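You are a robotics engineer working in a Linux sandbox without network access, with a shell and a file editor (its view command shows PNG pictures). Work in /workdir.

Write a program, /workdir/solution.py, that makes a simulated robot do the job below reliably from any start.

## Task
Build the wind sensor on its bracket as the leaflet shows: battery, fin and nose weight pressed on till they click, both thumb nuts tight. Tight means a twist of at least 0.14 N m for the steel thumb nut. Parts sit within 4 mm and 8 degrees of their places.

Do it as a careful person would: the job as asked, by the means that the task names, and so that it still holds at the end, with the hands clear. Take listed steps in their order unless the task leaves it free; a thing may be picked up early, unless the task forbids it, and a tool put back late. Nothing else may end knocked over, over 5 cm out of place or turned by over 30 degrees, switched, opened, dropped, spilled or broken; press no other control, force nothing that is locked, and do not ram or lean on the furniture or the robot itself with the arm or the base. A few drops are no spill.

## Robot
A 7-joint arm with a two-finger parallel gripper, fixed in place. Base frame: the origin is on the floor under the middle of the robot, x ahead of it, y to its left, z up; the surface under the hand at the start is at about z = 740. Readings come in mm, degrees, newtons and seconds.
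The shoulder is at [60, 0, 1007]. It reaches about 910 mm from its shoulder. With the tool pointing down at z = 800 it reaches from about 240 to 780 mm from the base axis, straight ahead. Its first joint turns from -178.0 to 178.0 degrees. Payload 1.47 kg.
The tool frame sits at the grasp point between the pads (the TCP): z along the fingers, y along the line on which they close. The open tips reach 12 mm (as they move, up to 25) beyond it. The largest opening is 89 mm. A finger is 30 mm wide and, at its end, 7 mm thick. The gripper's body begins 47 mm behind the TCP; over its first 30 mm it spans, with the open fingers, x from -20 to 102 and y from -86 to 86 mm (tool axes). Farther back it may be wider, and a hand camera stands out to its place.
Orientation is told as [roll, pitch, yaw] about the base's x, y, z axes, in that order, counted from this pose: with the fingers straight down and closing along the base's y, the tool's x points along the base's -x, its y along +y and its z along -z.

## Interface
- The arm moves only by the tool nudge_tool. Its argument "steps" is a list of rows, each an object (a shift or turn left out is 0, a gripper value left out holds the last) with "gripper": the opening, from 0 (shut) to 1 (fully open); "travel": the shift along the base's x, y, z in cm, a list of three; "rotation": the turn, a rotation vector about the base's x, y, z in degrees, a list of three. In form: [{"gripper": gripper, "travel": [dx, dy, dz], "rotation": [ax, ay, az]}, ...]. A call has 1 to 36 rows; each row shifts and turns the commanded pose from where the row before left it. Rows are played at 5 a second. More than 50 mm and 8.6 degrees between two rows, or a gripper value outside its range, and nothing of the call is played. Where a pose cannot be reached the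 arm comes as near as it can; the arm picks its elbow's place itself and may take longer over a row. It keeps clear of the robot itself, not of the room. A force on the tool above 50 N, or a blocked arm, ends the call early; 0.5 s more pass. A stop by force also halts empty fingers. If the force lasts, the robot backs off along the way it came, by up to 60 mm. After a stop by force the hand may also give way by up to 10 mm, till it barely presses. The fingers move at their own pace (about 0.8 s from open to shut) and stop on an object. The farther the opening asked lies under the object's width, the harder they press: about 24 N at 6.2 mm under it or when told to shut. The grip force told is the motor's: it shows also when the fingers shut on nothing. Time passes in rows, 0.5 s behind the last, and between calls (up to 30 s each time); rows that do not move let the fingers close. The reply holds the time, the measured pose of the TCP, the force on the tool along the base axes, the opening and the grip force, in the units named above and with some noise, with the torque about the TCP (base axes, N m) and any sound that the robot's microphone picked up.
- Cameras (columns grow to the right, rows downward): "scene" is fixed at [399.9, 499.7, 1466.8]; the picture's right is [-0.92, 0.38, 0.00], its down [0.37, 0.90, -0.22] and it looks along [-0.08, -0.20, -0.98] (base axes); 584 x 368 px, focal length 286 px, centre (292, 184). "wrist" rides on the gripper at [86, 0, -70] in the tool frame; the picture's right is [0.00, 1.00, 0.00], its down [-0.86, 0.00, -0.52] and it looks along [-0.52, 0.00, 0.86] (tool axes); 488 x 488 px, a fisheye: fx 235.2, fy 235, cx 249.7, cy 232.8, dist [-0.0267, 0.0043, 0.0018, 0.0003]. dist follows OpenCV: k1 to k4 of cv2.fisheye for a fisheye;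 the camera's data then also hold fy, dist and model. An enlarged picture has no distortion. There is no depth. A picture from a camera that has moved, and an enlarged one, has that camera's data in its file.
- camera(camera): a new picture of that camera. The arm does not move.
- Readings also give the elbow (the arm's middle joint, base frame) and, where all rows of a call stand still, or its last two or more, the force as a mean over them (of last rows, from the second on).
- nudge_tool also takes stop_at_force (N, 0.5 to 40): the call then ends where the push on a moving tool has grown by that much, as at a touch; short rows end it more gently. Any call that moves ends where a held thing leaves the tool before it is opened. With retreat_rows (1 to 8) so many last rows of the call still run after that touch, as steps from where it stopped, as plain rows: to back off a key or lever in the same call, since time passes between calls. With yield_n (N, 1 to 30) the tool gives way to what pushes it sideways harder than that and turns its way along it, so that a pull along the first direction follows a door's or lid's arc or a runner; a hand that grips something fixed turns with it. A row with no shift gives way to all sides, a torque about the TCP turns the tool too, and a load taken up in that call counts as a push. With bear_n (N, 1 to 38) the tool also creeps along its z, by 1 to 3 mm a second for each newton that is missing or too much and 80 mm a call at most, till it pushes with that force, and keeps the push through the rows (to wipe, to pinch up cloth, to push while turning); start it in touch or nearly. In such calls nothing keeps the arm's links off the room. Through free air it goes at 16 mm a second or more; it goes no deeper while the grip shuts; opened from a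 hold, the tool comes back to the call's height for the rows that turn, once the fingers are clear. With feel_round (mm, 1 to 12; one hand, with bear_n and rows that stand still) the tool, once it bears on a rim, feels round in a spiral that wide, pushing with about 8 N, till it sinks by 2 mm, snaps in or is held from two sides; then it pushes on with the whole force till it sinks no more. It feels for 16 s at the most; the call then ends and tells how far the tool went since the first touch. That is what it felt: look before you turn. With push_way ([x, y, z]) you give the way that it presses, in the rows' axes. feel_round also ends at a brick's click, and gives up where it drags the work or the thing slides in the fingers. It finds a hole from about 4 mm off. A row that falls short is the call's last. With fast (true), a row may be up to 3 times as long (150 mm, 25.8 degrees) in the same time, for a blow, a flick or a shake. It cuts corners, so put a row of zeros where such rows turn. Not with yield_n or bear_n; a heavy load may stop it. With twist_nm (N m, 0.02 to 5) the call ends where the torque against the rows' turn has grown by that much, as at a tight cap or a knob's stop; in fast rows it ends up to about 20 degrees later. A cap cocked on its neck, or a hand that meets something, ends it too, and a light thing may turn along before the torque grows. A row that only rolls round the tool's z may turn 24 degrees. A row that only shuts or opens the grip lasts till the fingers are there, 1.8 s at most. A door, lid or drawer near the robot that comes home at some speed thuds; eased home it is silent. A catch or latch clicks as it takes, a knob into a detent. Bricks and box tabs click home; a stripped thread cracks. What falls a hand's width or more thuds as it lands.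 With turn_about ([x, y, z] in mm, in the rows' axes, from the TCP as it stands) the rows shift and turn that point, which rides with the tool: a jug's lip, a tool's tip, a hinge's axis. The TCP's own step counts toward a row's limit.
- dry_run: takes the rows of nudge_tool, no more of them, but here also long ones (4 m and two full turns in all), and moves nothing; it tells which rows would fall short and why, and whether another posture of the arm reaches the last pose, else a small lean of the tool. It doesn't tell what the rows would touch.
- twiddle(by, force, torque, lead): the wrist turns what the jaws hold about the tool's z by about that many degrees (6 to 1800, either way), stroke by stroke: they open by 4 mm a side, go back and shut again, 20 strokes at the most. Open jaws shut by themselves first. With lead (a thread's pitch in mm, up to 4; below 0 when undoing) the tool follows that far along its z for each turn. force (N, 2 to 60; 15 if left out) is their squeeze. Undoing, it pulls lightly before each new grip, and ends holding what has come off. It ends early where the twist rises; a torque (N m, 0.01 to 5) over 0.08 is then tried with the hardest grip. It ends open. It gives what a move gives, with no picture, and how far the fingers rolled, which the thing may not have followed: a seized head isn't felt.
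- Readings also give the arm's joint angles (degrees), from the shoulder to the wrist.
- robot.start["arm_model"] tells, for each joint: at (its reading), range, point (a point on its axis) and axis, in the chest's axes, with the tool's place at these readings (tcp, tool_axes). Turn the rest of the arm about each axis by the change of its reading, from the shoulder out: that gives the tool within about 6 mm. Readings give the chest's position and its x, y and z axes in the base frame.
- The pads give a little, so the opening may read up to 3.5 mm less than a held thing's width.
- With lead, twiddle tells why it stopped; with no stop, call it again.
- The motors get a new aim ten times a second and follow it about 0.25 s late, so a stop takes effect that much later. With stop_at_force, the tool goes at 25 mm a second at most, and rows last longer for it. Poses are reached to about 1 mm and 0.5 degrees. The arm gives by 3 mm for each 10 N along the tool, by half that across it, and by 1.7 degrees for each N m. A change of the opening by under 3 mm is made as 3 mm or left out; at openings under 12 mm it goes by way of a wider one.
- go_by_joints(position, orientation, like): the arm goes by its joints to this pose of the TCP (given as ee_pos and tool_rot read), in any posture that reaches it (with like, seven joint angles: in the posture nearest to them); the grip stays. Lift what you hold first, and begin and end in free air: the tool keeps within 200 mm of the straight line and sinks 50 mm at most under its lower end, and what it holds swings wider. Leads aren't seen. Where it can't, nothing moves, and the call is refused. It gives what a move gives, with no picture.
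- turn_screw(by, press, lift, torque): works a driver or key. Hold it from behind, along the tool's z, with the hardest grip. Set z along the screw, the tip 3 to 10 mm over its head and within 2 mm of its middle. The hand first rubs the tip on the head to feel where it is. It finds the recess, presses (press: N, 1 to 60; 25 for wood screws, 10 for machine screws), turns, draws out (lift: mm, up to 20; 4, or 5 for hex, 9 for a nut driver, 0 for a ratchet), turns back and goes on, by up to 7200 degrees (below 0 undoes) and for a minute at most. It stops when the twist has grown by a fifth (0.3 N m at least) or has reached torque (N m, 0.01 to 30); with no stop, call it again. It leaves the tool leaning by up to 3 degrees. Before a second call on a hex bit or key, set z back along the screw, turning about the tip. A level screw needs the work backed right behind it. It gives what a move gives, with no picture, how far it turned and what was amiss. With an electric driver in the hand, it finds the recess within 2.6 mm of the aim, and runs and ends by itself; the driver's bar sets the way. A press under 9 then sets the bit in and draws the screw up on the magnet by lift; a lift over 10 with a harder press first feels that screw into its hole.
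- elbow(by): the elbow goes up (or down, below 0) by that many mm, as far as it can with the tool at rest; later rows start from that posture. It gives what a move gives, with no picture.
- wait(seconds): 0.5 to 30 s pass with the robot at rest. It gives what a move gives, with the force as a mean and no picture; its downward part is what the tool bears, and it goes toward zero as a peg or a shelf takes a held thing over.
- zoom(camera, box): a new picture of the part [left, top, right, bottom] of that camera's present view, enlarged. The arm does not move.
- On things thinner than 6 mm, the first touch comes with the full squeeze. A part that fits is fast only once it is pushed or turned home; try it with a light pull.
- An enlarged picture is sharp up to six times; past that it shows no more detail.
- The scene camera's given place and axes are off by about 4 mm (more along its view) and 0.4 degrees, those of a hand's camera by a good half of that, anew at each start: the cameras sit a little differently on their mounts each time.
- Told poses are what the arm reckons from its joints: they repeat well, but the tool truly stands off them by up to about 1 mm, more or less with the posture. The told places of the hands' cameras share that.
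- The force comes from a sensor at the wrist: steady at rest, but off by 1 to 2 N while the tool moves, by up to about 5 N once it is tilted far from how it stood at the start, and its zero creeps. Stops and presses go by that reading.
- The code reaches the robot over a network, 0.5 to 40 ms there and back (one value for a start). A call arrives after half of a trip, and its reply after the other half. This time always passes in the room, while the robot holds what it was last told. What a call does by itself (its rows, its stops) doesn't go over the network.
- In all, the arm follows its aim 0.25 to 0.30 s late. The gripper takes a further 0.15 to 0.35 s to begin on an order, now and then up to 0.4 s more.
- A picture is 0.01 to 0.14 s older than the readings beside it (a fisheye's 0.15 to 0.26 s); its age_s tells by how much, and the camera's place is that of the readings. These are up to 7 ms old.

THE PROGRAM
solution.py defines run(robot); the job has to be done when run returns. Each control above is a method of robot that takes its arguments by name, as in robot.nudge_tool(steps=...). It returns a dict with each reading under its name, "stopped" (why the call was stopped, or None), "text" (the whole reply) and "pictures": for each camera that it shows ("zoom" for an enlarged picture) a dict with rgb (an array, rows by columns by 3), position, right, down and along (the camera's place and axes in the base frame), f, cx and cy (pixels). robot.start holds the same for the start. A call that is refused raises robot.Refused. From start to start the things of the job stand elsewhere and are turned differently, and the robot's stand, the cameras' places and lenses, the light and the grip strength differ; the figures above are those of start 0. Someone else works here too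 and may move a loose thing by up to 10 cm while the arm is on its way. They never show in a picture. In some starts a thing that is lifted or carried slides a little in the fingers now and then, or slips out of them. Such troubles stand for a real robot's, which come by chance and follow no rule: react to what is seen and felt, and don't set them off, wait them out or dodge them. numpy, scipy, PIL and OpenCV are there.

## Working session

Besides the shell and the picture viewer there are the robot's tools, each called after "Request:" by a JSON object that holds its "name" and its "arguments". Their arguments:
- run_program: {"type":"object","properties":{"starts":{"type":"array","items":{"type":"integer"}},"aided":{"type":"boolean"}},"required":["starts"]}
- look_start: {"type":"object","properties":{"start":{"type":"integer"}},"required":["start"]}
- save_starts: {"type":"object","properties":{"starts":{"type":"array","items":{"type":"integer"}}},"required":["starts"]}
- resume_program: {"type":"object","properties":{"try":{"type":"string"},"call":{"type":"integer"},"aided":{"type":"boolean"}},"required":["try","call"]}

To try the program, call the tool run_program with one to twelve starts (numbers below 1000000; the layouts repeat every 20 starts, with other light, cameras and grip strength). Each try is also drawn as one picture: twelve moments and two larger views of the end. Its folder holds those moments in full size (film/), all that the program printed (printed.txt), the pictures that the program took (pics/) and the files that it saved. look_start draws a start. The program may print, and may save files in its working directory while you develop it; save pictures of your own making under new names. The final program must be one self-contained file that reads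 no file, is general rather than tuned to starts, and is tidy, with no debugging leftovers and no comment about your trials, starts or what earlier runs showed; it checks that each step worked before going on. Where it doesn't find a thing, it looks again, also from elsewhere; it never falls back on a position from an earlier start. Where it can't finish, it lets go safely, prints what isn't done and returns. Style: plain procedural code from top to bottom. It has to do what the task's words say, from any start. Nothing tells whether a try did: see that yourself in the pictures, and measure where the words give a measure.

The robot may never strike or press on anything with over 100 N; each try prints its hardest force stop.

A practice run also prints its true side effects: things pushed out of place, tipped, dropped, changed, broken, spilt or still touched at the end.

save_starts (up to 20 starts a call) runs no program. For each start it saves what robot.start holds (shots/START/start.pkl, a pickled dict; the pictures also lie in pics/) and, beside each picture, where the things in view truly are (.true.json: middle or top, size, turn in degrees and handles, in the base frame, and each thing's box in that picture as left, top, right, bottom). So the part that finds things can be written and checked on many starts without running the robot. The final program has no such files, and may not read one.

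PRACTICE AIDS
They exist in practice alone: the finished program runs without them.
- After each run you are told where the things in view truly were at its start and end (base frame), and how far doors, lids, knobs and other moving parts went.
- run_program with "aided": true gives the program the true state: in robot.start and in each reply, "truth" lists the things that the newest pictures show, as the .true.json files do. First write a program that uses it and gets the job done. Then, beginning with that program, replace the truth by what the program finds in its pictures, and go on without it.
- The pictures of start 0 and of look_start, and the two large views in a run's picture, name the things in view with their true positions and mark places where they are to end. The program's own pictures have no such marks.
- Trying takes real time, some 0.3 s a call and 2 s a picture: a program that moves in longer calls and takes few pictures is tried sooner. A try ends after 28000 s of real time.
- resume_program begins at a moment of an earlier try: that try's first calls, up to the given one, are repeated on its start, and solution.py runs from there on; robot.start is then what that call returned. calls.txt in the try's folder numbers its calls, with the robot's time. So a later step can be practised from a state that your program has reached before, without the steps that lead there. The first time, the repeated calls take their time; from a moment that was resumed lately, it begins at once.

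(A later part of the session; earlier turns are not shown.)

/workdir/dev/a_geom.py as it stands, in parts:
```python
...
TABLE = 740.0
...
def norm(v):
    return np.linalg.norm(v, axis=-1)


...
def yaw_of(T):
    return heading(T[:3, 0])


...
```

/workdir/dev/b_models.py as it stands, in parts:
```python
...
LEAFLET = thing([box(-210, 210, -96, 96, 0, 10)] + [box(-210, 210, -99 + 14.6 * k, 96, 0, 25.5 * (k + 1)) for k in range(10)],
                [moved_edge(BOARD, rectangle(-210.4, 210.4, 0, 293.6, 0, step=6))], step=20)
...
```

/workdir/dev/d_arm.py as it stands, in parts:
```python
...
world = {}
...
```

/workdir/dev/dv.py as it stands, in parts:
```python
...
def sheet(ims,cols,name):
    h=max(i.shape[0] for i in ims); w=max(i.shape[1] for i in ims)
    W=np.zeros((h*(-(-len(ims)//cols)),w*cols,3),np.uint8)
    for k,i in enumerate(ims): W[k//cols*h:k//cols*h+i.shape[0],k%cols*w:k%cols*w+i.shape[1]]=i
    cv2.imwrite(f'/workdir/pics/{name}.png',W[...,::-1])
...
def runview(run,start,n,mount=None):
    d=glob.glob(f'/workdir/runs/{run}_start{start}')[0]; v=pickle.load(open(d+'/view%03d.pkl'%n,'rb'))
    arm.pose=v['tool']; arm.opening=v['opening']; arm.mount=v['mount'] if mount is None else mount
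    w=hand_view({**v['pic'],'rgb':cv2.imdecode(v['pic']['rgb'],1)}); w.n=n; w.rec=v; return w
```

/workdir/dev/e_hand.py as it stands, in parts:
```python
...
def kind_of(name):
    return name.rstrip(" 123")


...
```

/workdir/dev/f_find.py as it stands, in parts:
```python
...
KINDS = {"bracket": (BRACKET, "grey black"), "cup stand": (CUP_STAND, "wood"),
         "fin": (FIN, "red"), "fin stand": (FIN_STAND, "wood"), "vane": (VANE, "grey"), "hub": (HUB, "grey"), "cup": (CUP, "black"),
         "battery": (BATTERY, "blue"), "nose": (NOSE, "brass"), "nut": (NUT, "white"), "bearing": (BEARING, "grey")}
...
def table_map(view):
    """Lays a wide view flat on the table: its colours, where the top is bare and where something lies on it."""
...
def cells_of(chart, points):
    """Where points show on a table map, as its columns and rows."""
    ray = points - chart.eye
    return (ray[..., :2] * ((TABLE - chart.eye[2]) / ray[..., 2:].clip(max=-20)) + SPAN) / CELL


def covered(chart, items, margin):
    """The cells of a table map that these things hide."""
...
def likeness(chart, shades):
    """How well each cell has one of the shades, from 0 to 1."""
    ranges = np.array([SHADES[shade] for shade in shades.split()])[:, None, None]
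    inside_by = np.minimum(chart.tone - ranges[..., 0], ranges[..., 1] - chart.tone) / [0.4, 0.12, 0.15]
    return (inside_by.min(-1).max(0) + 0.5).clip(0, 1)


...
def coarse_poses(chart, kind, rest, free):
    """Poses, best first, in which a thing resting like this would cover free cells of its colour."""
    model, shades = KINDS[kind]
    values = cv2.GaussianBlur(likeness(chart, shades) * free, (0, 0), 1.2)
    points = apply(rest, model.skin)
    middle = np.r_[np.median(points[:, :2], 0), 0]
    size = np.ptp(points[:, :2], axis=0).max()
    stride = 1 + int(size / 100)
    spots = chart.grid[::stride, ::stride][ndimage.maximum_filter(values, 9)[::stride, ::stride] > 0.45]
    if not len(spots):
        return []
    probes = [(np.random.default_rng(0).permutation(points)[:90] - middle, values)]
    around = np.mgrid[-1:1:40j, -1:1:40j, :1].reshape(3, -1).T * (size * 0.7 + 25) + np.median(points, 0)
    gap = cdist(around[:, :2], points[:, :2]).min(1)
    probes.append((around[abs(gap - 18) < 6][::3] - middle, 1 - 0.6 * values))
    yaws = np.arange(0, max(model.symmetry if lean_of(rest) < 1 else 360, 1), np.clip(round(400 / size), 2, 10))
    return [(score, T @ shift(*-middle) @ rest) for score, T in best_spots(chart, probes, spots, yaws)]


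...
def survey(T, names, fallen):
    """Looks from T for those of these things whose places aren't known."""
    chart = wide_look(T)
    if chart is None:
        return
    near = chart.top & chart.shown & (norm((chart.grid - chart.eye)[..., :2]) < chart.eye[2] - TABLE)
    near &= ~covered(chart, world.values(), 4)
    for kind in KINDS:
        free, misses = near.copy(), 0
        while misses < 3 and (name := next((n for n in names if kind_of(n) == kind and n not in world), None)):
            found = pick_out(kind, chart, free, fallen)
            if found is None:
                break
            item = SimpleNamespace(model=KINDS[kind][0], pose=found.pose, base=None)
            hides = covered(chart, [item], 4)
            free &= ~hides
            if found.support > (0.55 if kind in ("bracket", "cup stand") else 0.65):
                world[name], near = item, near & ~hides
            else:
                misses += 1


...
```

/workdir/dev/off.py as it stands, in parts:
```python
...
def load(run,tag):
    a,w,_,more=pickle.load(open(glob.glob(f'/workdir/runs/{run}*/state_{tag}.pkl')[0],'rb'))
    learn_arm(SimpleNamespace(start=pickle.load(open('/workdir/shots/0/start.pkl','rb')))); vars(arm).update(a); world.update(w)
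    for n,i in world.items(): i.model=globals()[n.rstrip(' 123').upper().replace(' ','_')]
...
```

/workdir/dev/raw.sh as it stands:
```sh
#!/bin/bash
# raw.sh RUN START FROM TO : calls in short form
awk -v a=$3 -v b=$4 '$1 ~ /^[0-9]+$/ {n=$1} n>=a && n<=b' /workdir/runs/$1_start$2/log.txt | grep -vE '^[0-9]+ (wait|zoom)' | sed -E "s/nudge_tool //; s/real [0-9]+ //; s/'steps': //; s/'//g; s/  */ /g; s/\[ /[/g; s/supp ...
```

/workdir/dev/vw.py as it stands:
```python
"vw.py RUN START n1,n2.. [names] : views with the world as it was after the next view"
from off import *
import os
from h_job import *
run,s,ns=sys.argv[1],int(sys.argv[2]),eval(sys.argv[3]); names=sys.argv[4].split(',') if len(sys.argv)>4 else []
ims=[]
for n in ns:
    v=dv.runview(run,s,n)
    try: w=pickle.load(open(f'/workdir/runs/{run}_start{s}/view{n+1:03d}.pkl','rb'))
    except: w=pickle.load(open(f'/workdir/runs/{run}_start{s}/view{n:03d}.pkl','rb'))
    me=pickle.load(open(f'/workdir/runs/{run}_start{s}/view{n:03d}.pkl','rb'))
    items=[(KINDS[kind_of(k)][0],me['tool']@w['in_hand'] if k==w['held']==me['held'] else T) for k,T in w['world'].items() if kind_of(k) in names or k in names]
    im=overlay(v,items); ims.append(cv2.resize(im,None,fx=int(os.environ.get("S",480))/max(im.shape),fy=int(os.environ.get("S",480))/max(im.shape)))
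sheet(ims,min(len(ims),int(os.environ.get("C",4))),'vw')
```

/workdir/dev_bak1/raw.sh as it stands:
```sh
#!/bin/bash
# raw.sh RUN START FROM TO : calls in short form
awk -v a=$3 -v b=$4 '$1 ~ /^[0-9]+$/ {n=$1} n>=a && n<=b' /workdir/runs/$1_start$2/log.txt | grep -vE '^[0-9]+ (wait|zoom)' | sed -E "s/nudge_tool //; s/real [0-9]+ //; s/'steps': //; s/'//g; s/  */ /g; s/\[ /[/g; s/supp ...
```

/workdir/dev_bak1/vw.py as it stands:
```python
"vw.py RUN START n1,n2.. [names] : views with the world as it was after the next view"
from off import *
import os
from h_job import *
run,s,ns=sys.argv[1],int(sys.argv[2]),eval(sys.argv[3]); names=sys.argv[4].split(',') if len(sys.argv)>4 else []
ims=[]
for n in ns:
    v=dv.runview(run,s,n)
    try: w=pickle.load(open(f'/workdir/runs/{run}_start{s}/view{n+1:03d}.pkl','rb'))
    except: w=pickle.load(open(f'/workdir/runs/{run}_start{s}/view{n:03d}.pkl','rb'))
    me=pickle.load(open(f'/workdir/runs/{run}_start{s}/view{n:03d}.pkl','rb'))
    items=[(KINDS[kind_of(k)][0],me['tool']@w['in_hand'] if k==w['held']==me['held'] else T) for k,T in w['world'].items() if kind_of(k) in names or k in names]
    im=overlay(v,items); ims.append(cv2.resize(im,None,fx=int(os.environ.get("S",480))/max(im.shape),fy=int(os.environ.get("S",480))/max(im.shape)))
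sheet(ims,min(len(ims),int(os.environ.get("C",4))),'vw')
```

```bash
cd /workdir/dev; ./raw.sh 031 4 452 524
```

```text
452 {(8,[-0.13,-0.21,-29.49],[0.0,0.0,-0.0]),stop_at_force: 6} [609.5,-456.1,796.3] [0.0,0.1,106.2] [-0.6,-0.8,0.7] [0.14,-0.09,0.02] 16.8 0.1 [-39.1,65.7,-1.4,43.0,1.3,71.2,33.7]  
453 {(1,[0.0,0.0,0.0],[0.0,0.0,0.0])} [609.4,-456.0,796.1] [0.0,0.1,106.2] [-0.5,-0.7,0.7] [0.12,-0.08,0.01] 3.9 25.3 [-39.1,65.7,-1.4,43.0,1.3,71.2,33.7] {mean force: [-0.49,-0.78,0.7]} 
454 {(3,[0.0,0.0,20.0],[0.0,0.0,0.0])} [609.2,-455.8,816.7] [0.0,0.1,106.2] [-0.5,-0.9,0.5] [0.13,-0.08,0.01] 3.9 25.4 [-39.1,64.5,-1.5,41.9,1.3,73.6,33.7]  
# measure fin 125 [-0.42 0.09 0.37 0.05 1.69 0.46] 0.96 89
457 go_by_joints {position: [512.95,-414.01,969.95],orientation: [-1.6,1.64,86.63],} [512.9,-413.8,970.0] [-1.4,1.6,86.8] [-0.6,-0.6,0.7] [0.09,-0.08,0.01] 3.9 26.2 [-41.0,26.8,-1.7,81.1,0.5,70.1,50.5]  
458 {(2,[-0.21,-0.31,-47.42],[-0.02,0.02,-0.03])} [513.3,-413.7,923.3] [-1.5,1.6,86.8] [-0.6,-0.7,0.6] [0.12,-0.1,0.01] 3.9 24.9 [-40.7,28.3,-2.0,86.5,0.8,63.0,50.4]  
# measure fin 126 [0.16 0.08 0.11 0.02 0.62 -0.16] 1.00 80
# measure vane 128 [-0.21 0.56 0.59 1.3 -2.11 -0.19] 0.89 146
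463 {(1,[-1.49,3.29,-4.77],[-2.79,-1.13,-0.12])} [512.1,-410.8,917.8] [-2.9,4.2,86.2] [-0.2,-0.7,0.9] [0.12,-0.04,0.02] 3.9 25.2 [-39.7,25.9,-2.5,91.9,-0.4,57.4,52.0]  
# measure fin 129 [0.3 0.08 0.16 0.04 -0.11 -0.03] 0.99 80
466 {(1,[0.02,0.14,-2.63],[0.11,0.04,0.03])} [511.8,-410.7,915.2] [-2.9,4.1,86.2] [-0.4,-0.8,0.7] [0.15,-0.07,0.02] 3.9 25.5 [-39.7,26.0,-2.5,92.0,-0.4,57.2,51.9]  
467 {(9,[0.42,-0.32,-8.48],[-0.0,0.0,0.0]),stop_at_force: 3} [511.7,-410.7,907.3] [-2.9,4.1,86.2] [-0.5,-0.7,0.8] [0.13,-0.07,0.02] 3.9 25.4 [-39.7,26.4,-2.6,92.8,-0.4,56.0,51.9]  
468 {(2,[0.15,-0.11,-2.99],[-0.0,0.0,0.0]),stop_at_force: 4} [512.0,-410.4,904.2] [-2.9,4.1,86.2] [-0.3,-0.1,1.1] [0.15,-0.05,0.0] 3.9 25.5 [-39.7,26.6,-2.6,93.0,-0.3,55.6,51.9]  
# felt [-0.72 -0.14 3.26 0.06 0.15 -0.25] [-0.1 0.6 0.3]
469 {(8,[0.0,0.0,0.0],[0.0,0.0,0.0]),bear_n: 12.8,} [514.2,-409.5,898.1] [-3.2,4.2,86.6] [-1.9,4.3,12.8] [0.27,-0.01,0.18] 3.9 25.4 [-39.6,27.0,-2.5,93.5,-0.1,54.4,51.6] {mean force: [-1.2,3.32,8.89]} 
470 {(8,[0.0,0.0,0.0],[0.0,0.0,0.0]),bear_n: 19.8,} [515.5,-409.3,897.3] [-3.4,4.6,87.1] [-2.7,6.8,18.9] [0.31,0.02,0.31] 3.9 25.4 [-39.4,27.0,-2.5,93.8,-0.4,53.7,51.4] {mean force: [-2.74,6.5,17.89]} 
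471 {(8,[0.0,0.0,0.0],[0.0,0.0,0.0]),bear_n: 25.8,} [515.7,-409.5,894.4] [-3.5,4.4,87.3] [-3.5,6.9,22.4] [0.49,0.07,0.42] 4.3 25.5 [-39.6,27.3,-2.4,93.9,-0.2,53.4,51.1] {mean force: [-4.05,8.23,23.77]} 
472 {(8,[0.0,0.0,0.0],[0.0,0.0,0.0]),bear_n: 30.8,} [515.7,-411.3,888.6] [-3.4,4.5,87.3] [-4.1,5.5,27.1] [0.57,0.24,0.49] 4.3 25.1 [-39.5,27.9,-2.5,93.9,-0.3,52.8,51.0] {mean force: [-4.57,6.95,27.09]} 
473 {(1,[0.0,0.0,0.0],[0.0,0.0,0.0])} [515.5,-412.0,892.9] [-3.0,4.3,87.6] [-0.4,-0.8,1.0] [0.13,-0.06,0.02] 14.0 0.0 [-39.5,27.8,-2.7,93.2,-0.2,54.0,50.5] {mean force: [-0.42,-0.74,1.24]} 
474 {(5,[-2.16,3.2,39.81],[0.0,0.0,0.0]),stop_at_force: 15} [509.8,-408.1,907.2] [-3.0,4.3,86.4] [-0.5,-0.7,1.0] [0.12,-0.08,0.01] 14.0 0.1 [-39.0,25.6,-3.3,94.1,-0.1,55.3,51.6]  
# measure vane 131 [-2.49 -1.65 0.64 -1.93 2.33 0.89] 0.94 483
# measure fin 132 [0.79 -0.27 0.2 -0.33 -0.13 -0.44] 1.00 149
# sits fin [0.79 -0.27 0.2 ] 0.35515303042264945
# TROUBLE the fin doesnt seem to sit right
479 go_by_joints {position: [498.11,-403.57,974.2],orientation: [-0.0,-0.03,137.36],} [498.1,-403.4,974.1] [-0.1,-0.2,137.4] [-0.6,-0.7,0.9] [0.12,-0.11,0.0] 14.0 0.2 [-42.6,24.8,-0.1,82.8,0.2,72.6,-0.1]  
# measure vane 134 [1.71 0.33 -1.02 1.07 0.39 -0.81] 0.88 337
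484 go_by_joints {position: [526.22,-399.87,974.18],orientation: [-0.02,-0.02,57.36],} [526.8,-399.2,974.1] [0.1,-0.1,57.2] [-0.6,-0.8,0.8] [0.11,-0.09,0.01] 14.0 0.1 [-38.7,29.0,-2.6,76.4,1.4,74.7,81.5]  
# measure vane 137 [-0.31 0.77 -0.03 1.25 -0.15 -0.21] 0.67 363
# review fin 135 [-1.33 0.63 2.13 -3.57 -0.55 0.1 ] 0.9270848
# sits fin [-1.33 0.63 2.13] 3.6163062183704864
489 {(1,[0.0,0.0,0.0],[0.0,0.0,0.0])} [526.6,-399.3,974.3] [0.1,-0.1,57.3] [-0.6,-0.8,0.8] [0.12,-0.1,0.01] 16.8 0.1 [-38.7,29.0,-2.6,76.5,1.4,74.7,81.4] {mean force: [-0.71,-0.83,0.81]} 
490 go_by_joints {position: [514.46,-412.29,969.95],orientation: [0.27,-0.06,86.83],} [514.6,-412.0,970.2] [0.2,0.0,87.1] [-0.8,-0.8,0.9] [0.12,-0.12,-0.01] 16.8 0.0 [-42.8,28.9,1.0,77.2,-0.6,73.9,51.1]  
491 {(2,[-0.2,-0.32,-29.91],[-0.02,0.02,-0.03])} [514.6,-412.5,940.7] [0.2,0.0,86.9] [-0.4,-0.8,1.2] [0.12,-0.07,0.01] 16.8 0.1 [-42.7,29.7,0.7,80.9,-0.5,69.5,51.1]  
# measure fin 139 [0.4 0.03 -0.26 0.52 0.47 0.97] 0.99 153
494 {(1,[-0.71,-0.95,-12.43],[0.44,-0.55,0.97])} [513.6,-413.0,928.2] [-0.2,-0.6,87.8] [-0.6,-0.9,1.0] [0.14,-0.1,0.01] 16.8 0.0 [-43.2,30.0,0.9,82.4,0.2,67.8,49.7]  
495 {(8,[0.13,0.16,-28.07],[-0.0,-0.0,-0.0]),stop_at_force: 6} [513.9,-413.4,899.5] [-0.2,-0.6,87.7] [-0.6,-0.8,0.9] [0.11,-0.1,0.0] 16.8 0.0 [-43.1,31.5,0.7,84.9,0.3,63.9,49.6]  
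496 {(1,[0.0,0.0,0.0],[0.0,0.0,0.0])} [513.9,-413.4,899.5] [-0.2,-0.6,87.7] [-0.7,-0.7,0.9] [0.11,-0.1,0.0] 3.9 25.4 [-43.1,31.5,0.7,84.9,0.3,63.9,49.6] {mean force: [-0.66,-0.76,0.88]} 
497 {(8,[0.0,0.0,8.0],[0.0,0.0,0.0]),stop_at_force: 6} [513.6,-413.2,907.3] [-0.2,-0.6,87.7] [-0.8,-0.8,0.8] [0.12,-0.12,0.01] 3.9 25.5 [-43.0,31.0,0.6,84.3,0.3,64.9,49.6]  
498 {(2,[0.0,-0.0,8.33],[0.0,-0.0,-0.0])} [513.5,-413.6,916.3] [-0.2,-0.6,87.7] [-0.7,-0.9,0.6] [0.14,-0.11,0.01] 3.9 26.0 [-43.0,30.6,0.5,83.5,0.4,66.1,49.6]  
# measure fin 140 [-0.12 0.08 0.39 0.1 0.49 0.16] 1.00 106
501 {(1,[-4.17,-0.87,7.05],[-0.45,-2.88,-1.33])} [509.2,-414.1,922.9] [-3.0,-0.1,86.5] [-0.8,-0.8,0.9] [0.12,-0.12,0.01] 3.9 25.7 [-43.9,27.6,0.7,87.6,1.9,62.6,49.3]  
# measure fin 141 [-16.96 0.07 12.03 -0.06 26.29 -0.12] 1.00 80
# measure vane 143 [0.56 0.91 0.54 2.06 -1.6 0.04] 0.78 222
506 {(5,[-0.99,-0.72,-11.08],[-27.9,-0.47,-1.94])} [508.6,-414.4,912.2] [-6.0,27.6,83.7] [0.1,-0.4,1.2] [0.14,0.02,-0.01] 3.9 26.0 [-28.2,18.8,-10.9,110.0,-29.3,34.8,78.7]  
# measure fin 144 [0.14 -0.03 0.11 -0.03 0.15 -0.04] 0.95 80
509 {(1,[0.27,0.17,-2.58],[-0.15,-0.02,0.03])} [508.8,-414.7,909.6] [-6.0,27.5,83.7] [0.1,-0.3,1.4] [0.14,0.04,-0.01] 3.9 25.7 [-28.3,19.0,-10.9,110.0,-29.2,34.6,78.7]  
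510 {(9,[0.78,-0.19,-8.46],[-0.0,-0.0,0.0]),stop_at_force: 3} [509.7,-414.3,905.1] [-6.0,27.5,83.7] [0.0,-0.4,3.0] [0.13,0.01,0.0] 3.9 26.1 [-28.1,19.6,-11.1,110.1,-29.5,34.0,79.2] {stopped: stopped in row 9: the force on the tool
# felt [-0.65 0.38 10.11 -0.07 0.19 -0.14] [-0.1 0.1 1.8]
511 {(6,[0.0,0.0,0.0],[0.0,0.0,0.0]),bear_n: 5.2,,yield_n: 1} [510.0,-414.4,904.7] [-6.1,27.5,83.6] [-0.2,-0.1,4.9] [0.13,0.02,-0.02] 3.9 25.6 [-28.1,19.6,-11.2,110.2,-29.6,33.8,79.3] {mean force: [0.1,-0.24,4.28]} 
# borne [-0.57 0.71 9.68 0.02 0.19 -0.2 ] [-0.3 0.4 3.7]
512 {(6,[0.0,0.0,0.0],[0.0,0.0,0.0]),bear_n: 7.2,,yield_n: 1} [510.3,-414.4,904.2] [-6.3,27.6,83.6] [0.1,0.4,7.0] [0.16,-0.01,0.0] 3.9 25.5 [-28.0,19.6,-11.2,110.3,-29.7,33.5,79.4] {mean force: [0.04,0.45,6.56]} 
# borne [-0.54 1.05 9.14 0.19 0.09 -0.1 ] [0. 0.9 5.8]
513 {(2,[-0.82,0.2,8.82],[0.0,0.0,-0.0])} [508.2,-414.3,908.8] [-6.3,27.6,83.6] [0.1,-0.3,1.4] [0.15,0.02,-0.01] 3.9 26.0 [-28.1,18.9,-11.2,110.5,-29.4,33.9,78.9]  
514 {(1,[-0.58,-0.16,11.54],[-0.08,0.2,0.08])} [507.7,-414.5,920.7] [-5.9,28.0,83.8] [0.1,-0.5,1.1] [0.16,0.01,0.0] 3.9 25.2 [-27.8,17.9,-11.3,109.9,-29.5,35.6,78.5]  
# measure fin 145 [0.07 0.03 0.03 0.08 -0.17 0.03] 0.99 80
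# measure vane 147 [-1.25 -1.51 0.15 0. -0.01 7.82] 0.15 51
# TROUBLE the vane isnt seen where it should be
# measure fin 148 [0.36 -0.08 0.07 -0.06 0.05 0.04] 1.00 80
# TROUBLE there is no way to set the fin down
# measure fin 149 [0.44 -0.08 -0.06 -0.06 -0.23 0.07] 1.00 80
# TROUBLE there is no way to set the fin down
# measure fin 150 [0.46 -0.13 -0.04 -0.08 -0.19 0.02] 0.99 82
# TROUBLE there is no way to set the fin down
# measure fin 151 [0.57 0.04 -0.17 0.02 -0.51 -0.01] 1.00 82
# TROUBLE there is no way to set the fin down
# measure fin 152 [0.44 0. -0.11 -0.01 -0.36 -0.01] 0.98 82
# TROUBLE there is no way to set the fin down
# measure fin 153 [0.4 0.04 -0.12 0.02 -0.35 -0.04] 0.99 82
# TROUBLE there is no way to set the fin down
```

```bash
cd /workdir/dev; S=400 C=4 python3 vw.py 031 4 '[78,94,95,102,128,129,131,132,139,141,143,147]' 'fin,vane,hub'
```

```text
(no output)
```

View /workdir/pics/vw.png

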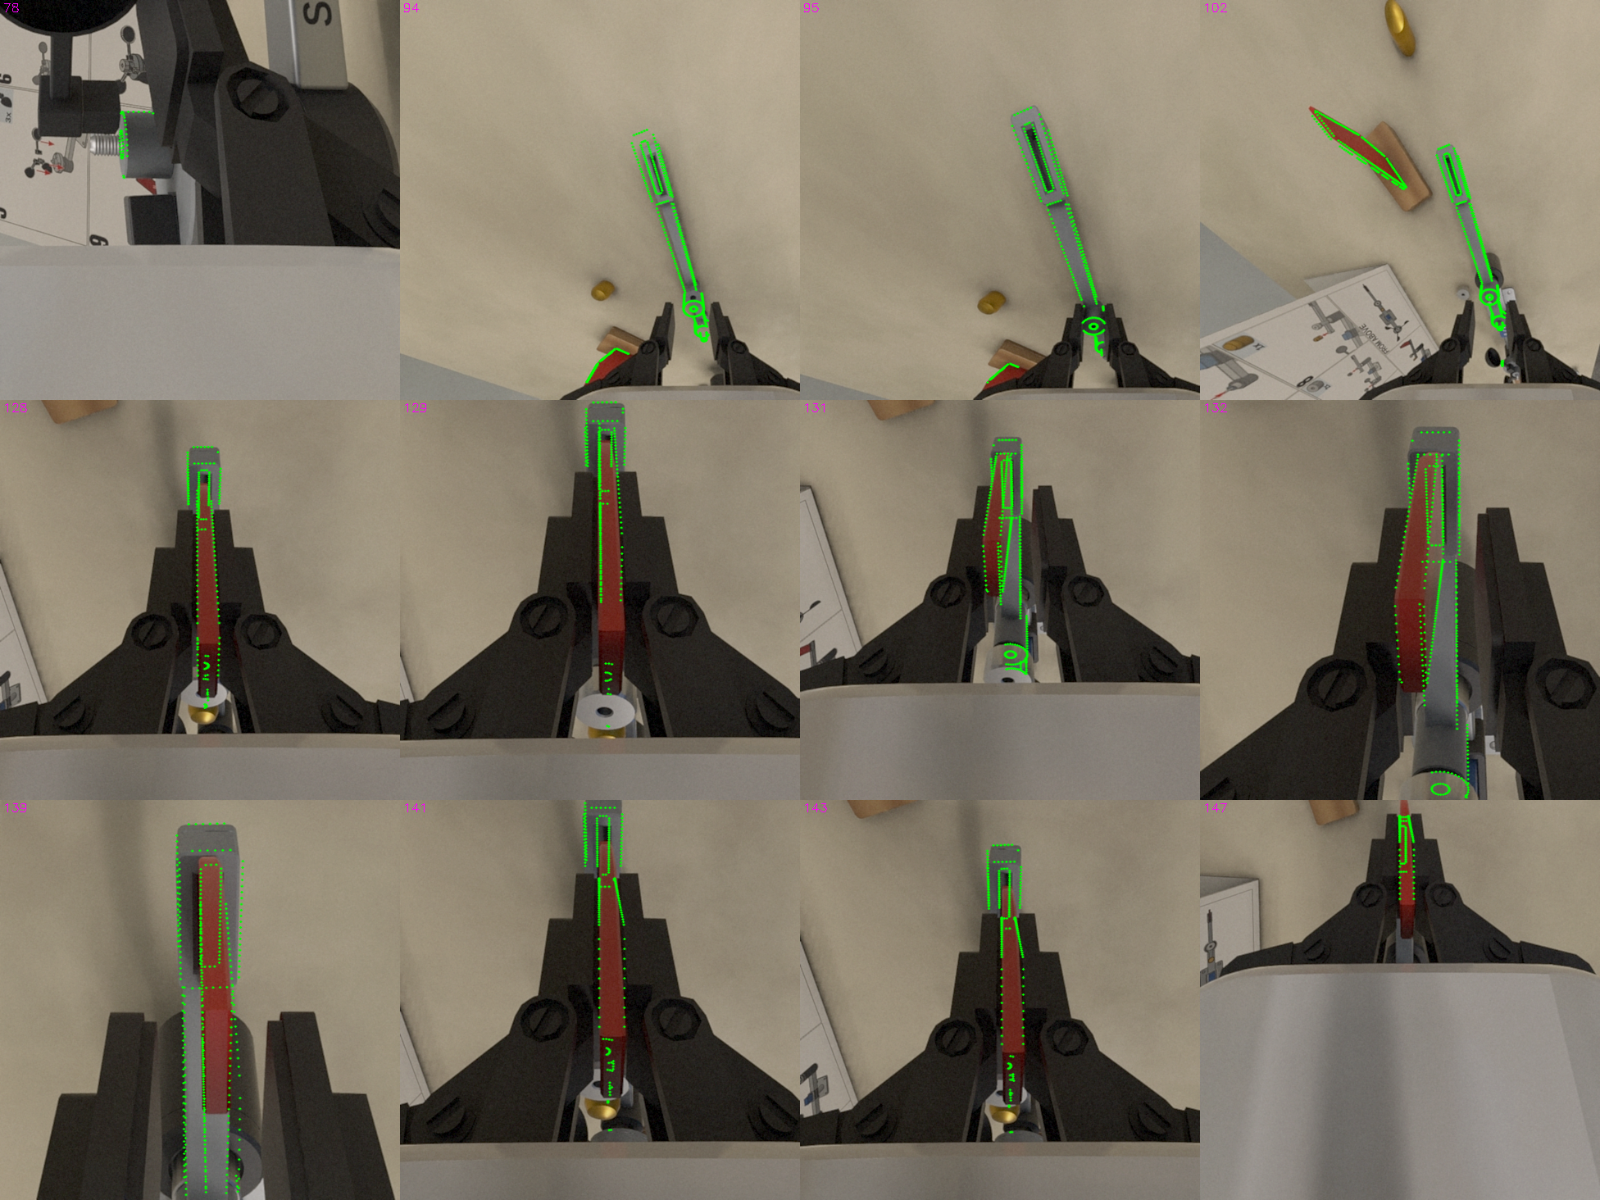

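```bash
cd /workdir/dev; for r in "029 0" "029 1" "029 2" "031 4"; do echo "== $r"; W=200 ./raw.sh $r 0 9999 | grep -B1 -A1 -E "bear_n: (1[0-9]|2[0-9]|3[0-9])" | grep -v '^#' | sed -E 's/\{\(([0-9]+),\[[^]]*\],\[[^]]*\]\)/{\1/; s/\[[-0-9.,]*\] \{mean force.*heard/ heard/; s/\[[-0-9.,]*\] \{mean.*//' | cut -c1-150; done
```

```text
== 029 0
91 {8,bear_n: 12,} [530.1,347.5,827.0] [0.2,0.1,-134.9] [-7.6,-5.9,11.6] [-0.23,0.18,0.01] 35.9 23.7 
92 {8,bear_n: 19,} [530.4,347.5,821.9] [0.1,0.0,-134.7] [-10.6,-8.3,18.6] [-0.14,0.44,-0.13] 35.9 23.8 
93 {1} [530.4,347.5,822.0] [0.0,0.0,-134.7] [-0.4,0.5,0.2] [-0.07,-0.05,0.01] 45.9 0.0 
--
429 {8,bear_n: 12,} [577.8,300.3,887.5] [-3.1,28.2,178.6] [-3.8,1.5,10.8] [-0.04,-0.26,-0.03] 19.7 23.8 
430 {8,bear_n: 19,} [579.2,301.2,882.7] [-3.0,28.4,178.6] [-5.3,0.7,16.7] [-0.17,-0.22,-0.05] 20.0 23.7 
431 {1} [578.9,301.0,884.0] [-2.7,28.5,178.7] [-1.6,0.2,-0.2] [-0.04,-0.23,-0.03] 30.0 0.2 
--
460 {8,bear_n: 12,} [691.4,178.7,890.0] [-0.2,10.5,130.9] [-0.6,-0.3,11.8] [0.06,0.11,0.04] 4.1 21.6 
461 {8,bear_n: 19,} [691.9,178.6,888.3] [-0.4,10.5,131.0] [-1.2,-0.7,17.7] [0.08,0.16,0.13] 4.1 21.8 
462 {1} [692.2,178.3,891.5] [0.6,10.8,130.8] [-0.5,-0.4,0.2] [0.04,-0.08,0.01] 14.0 0.1 
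== 029 1
134 {8,bear_n: 12,} [470.3,120.6,827.7] [-0.2,0.2,-90.1] [-5.0,-1.5,10.8] [-0.08,0.15,-0.03] 22.1 28.5 
135 {8,bear_n: 19,} [470.0,120.8,823.3] [-0.2,0.0,-90.1] [-8.9,-2.6,18.8] [-0.19,0.24,-0.02] 22.1 27.9 
136 {1} [469.8,120.8,823.4] [-0.2,0.0,-90.1] [0.1,0.2,-0.4] [-0.03,0.02,0.0] 31.9 0.1 
--
577 {8,bear_n: 12,} [473.2,51.8,881.3] [0.3,2.5,-105.9] [-0.6,-0.9,10.7] [-0.03,0.03,0.02] 19.9 27.3 
578 {8,bear_n: 19,} [474.6,51.9,875.2] [0.6,2.7,-105.9] [-0.6,0.5,15.6] [0.01,0.08,-0.01] 19.9 28.3 
579 {1} [474.3,51.8,874.7] [0.5,2.7,-105.9] [0.3,0.3,-0.4] [-0.06,0.02,0.01] 30.0 0.0 
--
607 {8,bear_n: 12,} [461.7,-112.1,888.1] [-0.7,0.4,84.7] [-0.4,-0.8,11.7] [0.15,0.08,0.09] 4.1 25.7 
608 {8,bear_n: 19,} [462.7,-112.5,886.9] [-0.8,0.2,85.0] [-1.3,0.3,18.7] [0.3,0.22,0.26] 4.1 25.9 
609 {8,bear_n: 25,} [463.8,-112.6,886.2] [-0.9,0.3,85.2] [-3.5,-0.4,24.2] [0.19,0.26,0.43] 4.1 25.4 
610 {8,bear_n: 30,} [464.2,-113.2,883.4] [-1.0,0.5,85.3] [-4.0,-0.7,29.0] [0.14,0.34,0.47] 4.1 25.7 
611 {1} [463.9,-113.3,886.3] [-0.5,0.8,85.6] [0.1,0.0,0.0] [-0.01,-0.01,0.01] 13.9 0.0 
== 029 2
73 {8,bear_n: 12,} [570.5,218.9,827.0] [0.3,0.3,-90.4] [-5.0,-2.5,11.0] [-0.01,0.15,0.0] 21.9 27.9 
74 {8,bear_n: 19,} [570.3,218.8,822.5] [0.2,0.1,-90.4] [-8.8,-3.7,18.2] [-0.19,0.33,-0.01] 21.9 28.0 
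75 {1} [571.2,219.3,822.6] [0.2,0.0,-90.3] [-0.1,-0.1,0.2] [0.01,0.0,-0.01] 32.0 0.1 
--
590 {8,bear_n: 12,} [572.7,151.3,883.0] [-0.4,-5.1,-104.7] [-0.4,-1.5,10.4] [0.0,0.03,-0.02] 19.6 28.4 
591 {8,bear_n: 19,} [574.2,151.2,878.1] [-0.2,-4.9,-104.7] [-2.7,-2.1,17.1] [0.0,0.0,-0.04] 19.6 27.7 
592 {1} [574.3,151.2,878.6] [-0.2,-4.8,-104.7] [-0.2,-0.4,0.1] [0.07,0.0,-0.02] 29.6 0.1 
--
634 {8,bear_n: 12,} [564.1,-14.9,888.0] [-0.5,0.9,85.9] [-1.7,-3.5,11.8] [0.22,0.17,0.13] 4.1 26.3 
635 {8,bear_n: 19,} [565.4,-14.8,886.9] [-0.7,0.8,86.2] [-3.3,-2.9,18.4] [0.27,0.23,0.26] 4.1 25.9 
636 {8,bear_n: 25,} [566.2,-15.2,885.7] [-0.8,0.8,86.3] [-4.2,-3.6,24.7] [0.22,0.37,0.36] 4.1 25.5 
637 {8,bear_n: 30,} [567.1,-15.6,883.5] [-1.0,0.9,86.5] [-4.7,-4.6,28.8] [0.23,0.4,0.48] 4.4 25.6 
638 {1} [566.8,-15.9,886.5] [-0.6,1.1,87.1] [0.1,-0.3,0.3] [0.06,0.03,-0.02] 13.9 0.1 
== 031 4
103 {8,bear_n: 11.7,} [520.5,-179.2,831.3] [0.2,0.7,89.6] [-5.8,2.2,11.5] [0.02,0.2,-0.01] 21.8 28.0 
104 {8,bear_n: 18.7,} [520.6,-179.4,826.6] [0.1,0.3,89.6] [-8.8,3.2,18.2] [0.23,0.19,0.03] 21.8 27.6 
105 {1} [520.5,-179.4,826.6] [0.1,0.3,89.6] [-0.2,0.2,0.2] [-0.05,-0.03,0.01] 32.0 0.1 
--
437 {8,bear_n: 12.3,} [521.5,-247.4,883.8] [-2.0,6.0,90.6] [-1.1,3.4,10.7] [0.13,0.01,0.01] 19.5 28.3 
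438 {8,bear_n: 19.3,} [523.2,-247.9,881.3] [-2.3,6.0,90.7] [-1.1,4.0,17.7] [0.21,0.1,0.02] 19.9 28.1 
439 {1} [522.7,-247.9,882.1] [-2.2,6.0,90.7] [-0.2,-0.6,0.8] [0.11,-0.04,0.01] 30.0 0.0 
--
469 {8,bear_n: 12.8,} [514.2,-409.5,898.1] [-3.2,4.2,86.6] [-1.9,4.3,12.8] [0.27,-0.01,0.18] 3.9 25.4 
470 {8,bear_n: 19.8,} [515.5,-409.3,897.3] [-3.4,4.6,87.1] [-2.7,6.8,18.9] [0.31,0.02,0.31] 3.9 25.4 
471 {8,bear_n: 25.8,} [515.7,-409.5,894.4] [-3.5,4.4,87.3] [-3.5,6.9,22.4] [0.49,0.07,0.42] 4.3 25.5 
472 {8,bear_n: 30.8,} [515.7,-411.3,888.6] [-3.4,4.5,87.3] [-4.1,5.5,27.1] [0.57,0.24,0.49] 4.3 25.1 
473 {1} [515.5,-412.0,892.9] [-3.0,4.3,87.6] [-0.4,-0.8,1.0] [0.13,-0.06,0.02] 14.0 0.0 
```

```bash
cd /workdir/dev; ./raw.sh 031 3 100 156 | head -50; python3 - <<'E'
import pickle
for n in (95,102,119,122,128,131,134,139,147):
    v=pickle.load(open(f'/workdir/runs/031_start4/view{n:03d}.pkl','rb'))
    print(n,[(t['name'],t['centre'],t['yaw'],t['tilt'],t['foot_top_z']) for t in v['truth'] or [] if 'vane' in t['name'] or 'fin'==t['name'][-3:]])
E
```

```text
100 go_by_joints {position: [235.57,484.11,904.87],orientation: [0.02,-26.38,-90.34],} [235.3,484.5,905.2] [0.1,-26.3,-90.3] [-0.1,0.1,-0.2] [0.02,-0.02,0.02] 19.5 27.8 [71.1,33.4,3.4,79.8,-8.6,92.3,-13.8]  
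101 {(5,[-0.04,0.04,-110.0],[0.01,-0.01,0.0])} [235.1,483.9,794.4] [0.1,-26.3,-90.4] [0.1,0.1,-0.3] [0.0,0.0,-0.01] 19.5 28.5 [71.9,40.7,1.8,86.6,-8.5,78.2,-12.4]  
# measure nose 44 [-0.04 -0.13 0.16 -0.16 0.56 -0.02] 0.88 67
104 {(1,[0.17,0.13,-5.78],[0.16,-0.02,-0.56])} [236.1,484.7,789.5] [0.1,-26.2,-90.9] [0.1,0.7,0.4] [-0.02,0.0,0.01] 19.5 27.7 [71.8,41.3,1.8,86.5,-8.3,77.7,-12.1]  
105 {(13,[-0.11,-0.11,-18.11],[-0.0,0.0,-0.0]),stop_at_force: 3} [235.7,484.1,777.4] [0.1,-26.2,-90.9] [-0.2,0.3,0.4] [0.01,-0.02,0.02] 19.5 27.7 [71.7,42.4,1.9,86.8,-8.4,76.3,-11.9] {stopped: stopped in row 10: the force on the t
106 {(1,[0.0,0.0,0.0],[0.0,0.0,0.0])} [235.7,484.1,777.4] [0.1,-26.2,-90.9] [-0.2,0.2,0.4] [0.0,-0.02,0.02] 29.5 0.0 [71.7,42.4,1.9,86.9,-8.4,76.3,-11.9] {mean force: [-0.14,0.13,0.36]} 
107 {(5,[0.21,17.66,35.89],[-0.0,-0.0,-0.0]),stop_at_force: 15} [235.5,501.6,813.2] [0.0,-26.3,-90.8] [0.0,-0.1,0.2] [0.01,0.0,0.0] 29.5 0.0 [72.1,42.7,2.3,80.0,-8.2,83.0,-12.1]  
# measure nose 45 [-2.78 -0.34 -2.36 0. -2.69 -0. ] 0.67 101
# aside nose 6.603297724250215 5.0 [0. 0. 0.] [228.58 468.26 746. ] 0.0
110 {(1,[0.0,0.0,0.0],[0.0,0.0,0.0])} [235.9,501.7,813.5] [0.1,-26.2,-90.9] [-0.2,0.2,0.3] [-0.01,-0.03,0.02] 32.5 0.1 [72.1,42.7,2.3,79.9,-8.2,83.0,-12.1] {mean force: [-0.23,0.19,0.28]} 
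111 go_by_joints {position: [230.45,429.64,804.94],orientation: [-0.02,-35.98,87.3],} [230.4,429.0,804.8] [0.1,-35.9,87.1] [-0.5,0.6,0.3] [-0.12,-0.02,-0.04] 32.5 0.0 [68.4,9.7,3.7,139.5,116.0,9.3,51.1]  
# measure nose 46 [0.21 0.16 0.19 0. -1.02 -0. ] 0.75 77
114 {(1,[-0.37,7.01,-9.5],[0.02,0.02,-1.0])} [229.6,436.7,795.4] [-0.1,-36.0,86.4] [0.1,0.0,0.4] [-0.04,0.04,0.0] 32.5 0.1 [69.5,12.4,2.9,137.2,121.4,8.9,46.4]  
115 {(8,[1.07,16.42,-22.65],[0.0,0.0,-0.0]),stop_at_force: 6} [230.3,453.2,772.9] [-0.1,-35.9,86.5] [0.0,0.3,0.7] [-0.1,0.03,-0.01] 32.5 0.0 [71.3,18.4,1.1,132.5,127.2,10.0,40.6]  
116 {(1,[0.0,0.0,0.0],[0.0,0.0,0.0])} [230.3,453.3,773.0] [-0.1,-35.9,86.5] [0.1,0.2,0.9] [-0.08,0.04,0.0] 19.2 27.8 [71.2,18.4,1.1,132.5,127.2,10.0,40.6] {mean force: [0.05,0.26,0.77]} 
117 {(3,[0.0,0.0,20.0],[0.0,-0.0,0.0])} [231.1,453.4,793.3] [-0.1,-35.9,86.5] [0.0,0.5,0.4] [-0.13,0.03,-0.02] 19.2 28.1 [69.2,15.1,4.0,133.9,120.4,8.0,47.8]  
# measure nose 47 [-0.74 -0.36 13.71 -13.63 0.84 -0.23] 1.00 37
120 {(3,[0.35,0.28,50.67],[-0.1,-0.07,0.15])} [230.9,452.8,843.4] [-0.1,-35.9,86.5] [0.1,0.2,-0.1] [-0.08,0.05,0.01] 19.2 27.8 [65.6,6.1,9.4,139.3,95.7,5.9,74.3]  
121 {(2,[-0.27,-0.53,49.91],[0.0,0.0,-0.0])} [230.8,453.2,893.5] [-0.1,-36.0,86.4] [0.0,0.5,0.0] [-0.11,0.03,-0.01] 19.2 27.8 [64.6,-3.0,9.1,144.3,67.2,8.4,103.0]  
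# TROUBLE no free way for the hand
# measure nose 48 [0.01 0. 0.32 -0.24 -0.02 0.01] 1.00 37
124 {(1,[-0.2,0.6,16.6],[0.1,-0.01,0.0])} [230.8,453.3,909.7] [-0.1,-36.0,86.5] [0.2,0.2,0.1] [-0.09,0.05,0.01] 19.2 27.9 [63.3,-5.7,9.5,145.1,59.1,10.1,110.7]  
125 {(3,[0.1,-0.1,60.0],[0.0,-0.0,-0.0])} [230.8,453.0,970.4] [-0.1,-36.0,86.5] [0.0,0.3,0.3] [-0.11,0.03,-0.01] 19.2 28.1 [60.1,-14.3,9.1,144.3,39.6,19.0,128.8]  
# TROUBLE no free way for the hand
# measure nose 49 [-0.02 -0.02 0.21 -0.1 -0.05 -0.01] 1.00 37
128 {(4,[0.1,-0.3,80.0],[0.0,-0.0,-0.0])} [230.7,452.9,1050.6] [-0.1,-36.0,86.5] [0.1,0.3,0.1] [-0.1,0.04,0.01] 19.2 28.0 [54.2,-21.2,11.4,137.1,30.3,32.8,138.4]  
# TROUBLE no free way for the hand
# measure nose 50 [0.01 0.05 0.59 -0.6 0.01 0.01] 1.00 37
# TROUBLE no free way for the hand
# measure nose 51 [-0.01 -0.04 0.32 -0.16 -0.02 -0.01] 1.00 37
# TROUBLE no free way for the hand
# measure nose 52 [0. -0.02 0.16 -0.07 -0. 0. ] 1.00 37
# TROUBLE no free way for the hand
95 [('vane arm', [441.0, -513.0, 774.0], -111.0, 0, [760.0, 788.0]), ('tail fin', [610.0, -458.0, 787.0], -77.0, 0, [745.0, 829.0])]
102 [('vane arm', [520.0, -333.0, 855.0], -89.0, 3, [836.0, 873.0]), ('tail fin', [610.0, -458.0, 787.0], -77.0, 0, [745.0, 829.0])]
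119 [('vane arm', [520.0, -333.0, 855.0], -89.0, 2, [837.0, 873.0]), ('tail fin', [610.0, -458.0, 787.0], -77.0, 0, [745.0, 829.0])]
122 [('vane arm', [518.0, -333.0, 858.0], -93.0, 2, [840.0, 876.0]), ('tail fin', [610.0, -458.0, 787.0], -77.0, 0, [745.0, 829.0])]
128 [('vane arm', [518.0, -333.0, 858.0], -93.0, 2, [840.0, 876.0]), ('tail fin', [513.0, -417.0, 914.0], -93.0, 2, [871.0, 957.0])]
131 [('vane arm', [519.0, -332.0, 856.0], -93.0, 0, [842.0, 870.0]), ('tail fin', [514.0, -415.0, 890.0], -93.0, 1, [847.0, 932.0])]
134 [('vane arm', [518.0, -332.0, 856.0], -93.0, 0, [842.0, 870.0]), ('tail fin', [514.0, -415.0, 889.0], -93.0, 0, [847.0, 931.0])]
139 [('vane arm', [518.0, -332.0, 856.0], -93.0, 0, [842.0, 870.0]), ('tail fin', [514.0, -415.0, 889.0], -93.0, 0, [847.0, 931.0])]
147 [('vane arm', [518.0, -332.0, 856.0], -94.0, 0, [842.0, 870.0]), ('tail fin', [508.0, -420.0, 913.0], -96.0, 29, [864.0, 961.0])]
```

```bash
cd /workdir/dev; python3 - <<'E'
import re
s=open('f_find.py').read()
old=s[s.index("    spots = chart.grid[::stride, ::stride][ndimage"):s.index("    if not len(spots):")]
new='''    cells = chart.grid[::stride, ::stride][ndimage.maximum_filter(values, 9)[::stride, ::stride] > 0.45]
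    height, under_eye = chart.eye[2] - TABLE, np.r_[chart.eye[:2], TABLE]
    spots = cells + (under_eye - cells) * np.median(points[:, 2]) / height
    spots = spots[norm(spots - under_eye) < 1.15 * height]
'''
s=s.replace(old,new)
s=s.replace('''    near = chart.top & chart.shown & (norm((chart.grid - chart.eye)[..., :2]) < chart.eye[2] - TABLE)
    near &= ~covered(chart, world.values(), 4)
''','''    near = chart.top & chart.shown & ~covered(chart, world.values(), 4)
''')
open('f_find.py','w').write(s)
E
cat > sw.py <<'E'
"sw.py RUN START n kinds: coarse search in a saved wide view"
from off import *
from h_job import *
def setworld(run,s,n):
    v=dv.runview(run,s,n); world.clear()
    for k,T in v.rec['world'].items(): world[k]=SimpleNamespace(model=LEAFLET if k=='leaflet' else KINDS[kind_of(k)][0],pose=T,base=None)
    return v
if __name__=='__main__':
  run,s=sys.argv[1],int(sys.argv[2]); ims=[]
  for n in eval(sys.argv[3]):
    v=setworld(run,s,n)
    if v.fisheye is None: continue
    chart=table_map(v)
    if chart is None: print(n,'no chart'); continue
    for kind in sys.argv[4].split(','):
        for k in (sys.argv[5].split(',') if len(sys.argv)>5 else []): world.pop(k,None)
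        free=chart.top & chart.shown & ~covered(chart, world.values(), 4)
        r=coarse_poses(chart,kind,KINDS[kind][0].rests[0],free)
        print(n,kind,chart.eye,r and (round(r[0][0],2),r[0][1][:3,3],yaw_of(r[0][1])))
        im=np.stack([likeness(chart,KINDS[kind][1])*free,free*.3,chart.bare*.3],-1); ims.append((im[::-1]*255).astype(np.uint8))
  sheet(ims[:8],4,'vw')
E
python3 sw.py 031 10 'range(15,64)' nut,fin
```

```text
15 nut [ 565.94  226.92 1178.49] (np.float64(0.76), array([530.5 , 195.41, 740.  ]), np.float64(0.0))
15 fin [ 565.94  226.92 1178.49] (np.float64(0.88), array([962.35,  25.93, 757.  ]), np.float64(153.0))
30 nut [ 608.73  -75.14 1178.38] []
30 fin [ 608.73  -75.14 1178.38] (np.float64(0.65), array([971.97,  50.68, 757.  ]), np.float64(-171.00000000000003))
33 nut [ 369.71  459.32 1178.51] (np.float64(0.46), array([222.02, 520.37, 740.  ]), np.float64(0.0))
33 fin [ 369.71  459.32 1178.51] []
35 nut [ 486.3  -354.41 1178.84] []
35 fin [ 486.3  -354.41 1178.84] []
36 nut [  79.89  553.3  1178.91] []
36 fin [  79.89  553.3  1178.91] []
37 nut [ 652.87  264.66 1117.74] []
37 fin [ 652.87  264.66 1117.74] (np.float64(0.8), array([967.24,  12.74, 757.  ]), np.float64(144.0))
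38 nut [ 703.57  -88.47 1118.05] (np.float64(0.23), array([795.89, 172.78, 740.  ]), np.float64(0.0))
38 fin [ 703.57  -88.47 1118.05] (np.float64(0.63), array([970.01,  56.22, 757.  ]), np.float64(-162.0))
40 nut [ 422.31  537.61 1118.19] []
40 fin [ 422.31  537.61 1118.19] []
41 nut [ 556.98 -414.18 1118.04] []
41 fin [ 556.98 -414.18 1118.04] []
42 nut [  81.43  647.46 1118.28] []
42 fin [  81.43  647.46 1118.28] []
43 nut [ 413.41  157.65 1113.98] []
43 fin [ 413.41  157.65 1113.98] []
44 nut [ 441.89  -53.02 1114.07] (np.float64(0.25), array([795.39, 168.9 , 740.  ]), np.float64(0.0))
44 fin [ 441.89  -53.02 1114.07] []
45 nut [ 276.3   320.   1113.71] []
45 fin [ 276.3   320.   1113.71] []
46 nut [ 356.47 -247.75 1113.56] []
46 fin [ 356.47 -247.75 1113.56] []
47 nut [  73.77  385.65 1113.81] []
47 fin [  73.77  385.65 1113.81] []
48 nut [ 565.98  226.59 1178.87] (np.float64(0.11), array([794.41, 145.85, 740.  ]), np.float64(0.0))
48 fin [ 565.98  226.59 1178.87] (np.float64(0.77), array([973.22,  16.58, 757.  ]), np.float64(153.0))
49 nut [ 608.76  -75.   1178.66] []
49 fin [ 608.76  -75.   1178.66] (np.float64(0.64), array([970.23,  50.83, 757.  ]), np.float64(-171.00000000000003))
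50 nut [ 369.35  460.64 1178.6 ] []
50 fin [ 369.35  460.64 1178.6 ] []
51 nut [ 485.45 -354.41 1178.53] []
51 fin [ 485.45 -354.41 1178.53] []
52 nut [  80.12  553.91 1178.36] []
52 fin [  80.12  553.91 1178.36] []
53 nut [ 649.94  266.55 1118.76] []
53 fin [ 649.94  266.55 1118.76] (np.float64(0.82), array([966.18,  14.55, 757.  ]), np.float64(144.0))
54 nut [ 701.84  -86.85 1117.84] []
54 fin [ 701.84  -86.85 1117.84] (np.float64(0.63), array([971.79,  56.06, 757.  ]), np.float64(-162.0))
55 nut [ 421.14  539.18 1118.28] []
55 fin [ 421.14  539.18 1118.28] []
56 nut [ 557.74 -413.63 1118.21] []
56 fin [ 557.74 -413.63 1118.21] []
57 nut [  81.37  646.85 1118.72] []
57 fin [  81.37  646.85 1118.72] []
58 nut [ 412.66  158.02 1113.65] (np.float64(0.17), array([807.39, 152.13, 740.  ]), np.float64(0.0))
58 fin [ 412.66  158.02 1113.65] []
59 nut [ 442.07  -52.79 1113.75] (np.float64(0.26), array([795.57, 169.12, 740.  ]), np.float64(0.0))
59 fin [ 442.07  -52.79 1113.75] []
60 nut [ 275.7   321.22 1113.76] []
60 fin [ 275.7   321.22 1113.76] []
61 nut [ 355.91 -247.27 1114.34] []
61 fin [ 355.91 -247.27 1114.34] []
62 nut [  73.89  386.29 1113.77] []
62 fin [  73.89  386.29 1113.77] []
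63 nut [ 564.74  227.35 1178.31] (np.float64(0.1), array([795.13, 144.65, 740.  ]), np.float64(0.0))
63 fin [ 564.74  227.35 1178.31] (np.float64(0.78), array([971.92,  17.37, 757.  ]), np.float64(153.0))
```

```bash
cd /workdir/dev; python3 - <<'E'
from sw import *
for n in (38,44,15):
    v=setworld('031',10,n); chart=table_map(v)
    for c in ((792,165,756),(531,196,756)):
        cells=np.round(cells_of(chart,np.array(c)+np.array([[9,0,0],[-9,0,0],[0,9,0],[0,-9,0]]))).astype(int)
        free=chart.top & chart.shown & ~covered(chart, world.values(), 4)
        print(n,c,chart.tone[cells[:,1],cells[:,0]].round(2).tolist(),free[cells[:,1],cells[:,0]],chart.bare[cells[:,1],cells[:,0]])
E
```

```text
38 (792, 165, 756) [[-0.34, -0.14, 0.05], [-0.34, -0.19, 0.06], [-0.32, -0.16, 0.05], [-0.29, -0.2, 0.07]] [ True  True  True  True] [False False False False]
38 (531, 196, 756) [[-0.2, -0.18, 0.07], [-1.39, -0.17, 0.07], [-0.39, -0.16, 0.05], [-1.4, -0.18, 0.07]] [False False False False] [False False False False]
44 (792, 165, 756) [[-0.15, -0.06, 0.02], [-0.37, -0.2, 0.08], [-0.27, -0.09, 0.04], [-0.3, -0.15, 0.05]] [ True  True  True  True] [ True False  True False]
44 (531, 196, 756) [[-0.19, -0.15, 0.05], [-0.21, -0.2, 0.07], [-0.16, -0.14, 0.04], [-0.17, -0.17, 0.06]] [False False False False] [False False False False]
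15 (792, 165, 756) [[-1.04, -0.17, 0.03], [-0.94, -0.18, 0.06], [-1.92, -0.18, 0.08], [0.04, -0.18, 0.07]] [False False False  True] [False False False False]
15 (531, 196, 756) [[0.29, -0.22, 0.09], [0.31, -0.22, 0.09], [0.29, -0.21, 0.1], [0.3, -0.21, 0.08]] [ True  True  True  True] [False False False False]
```

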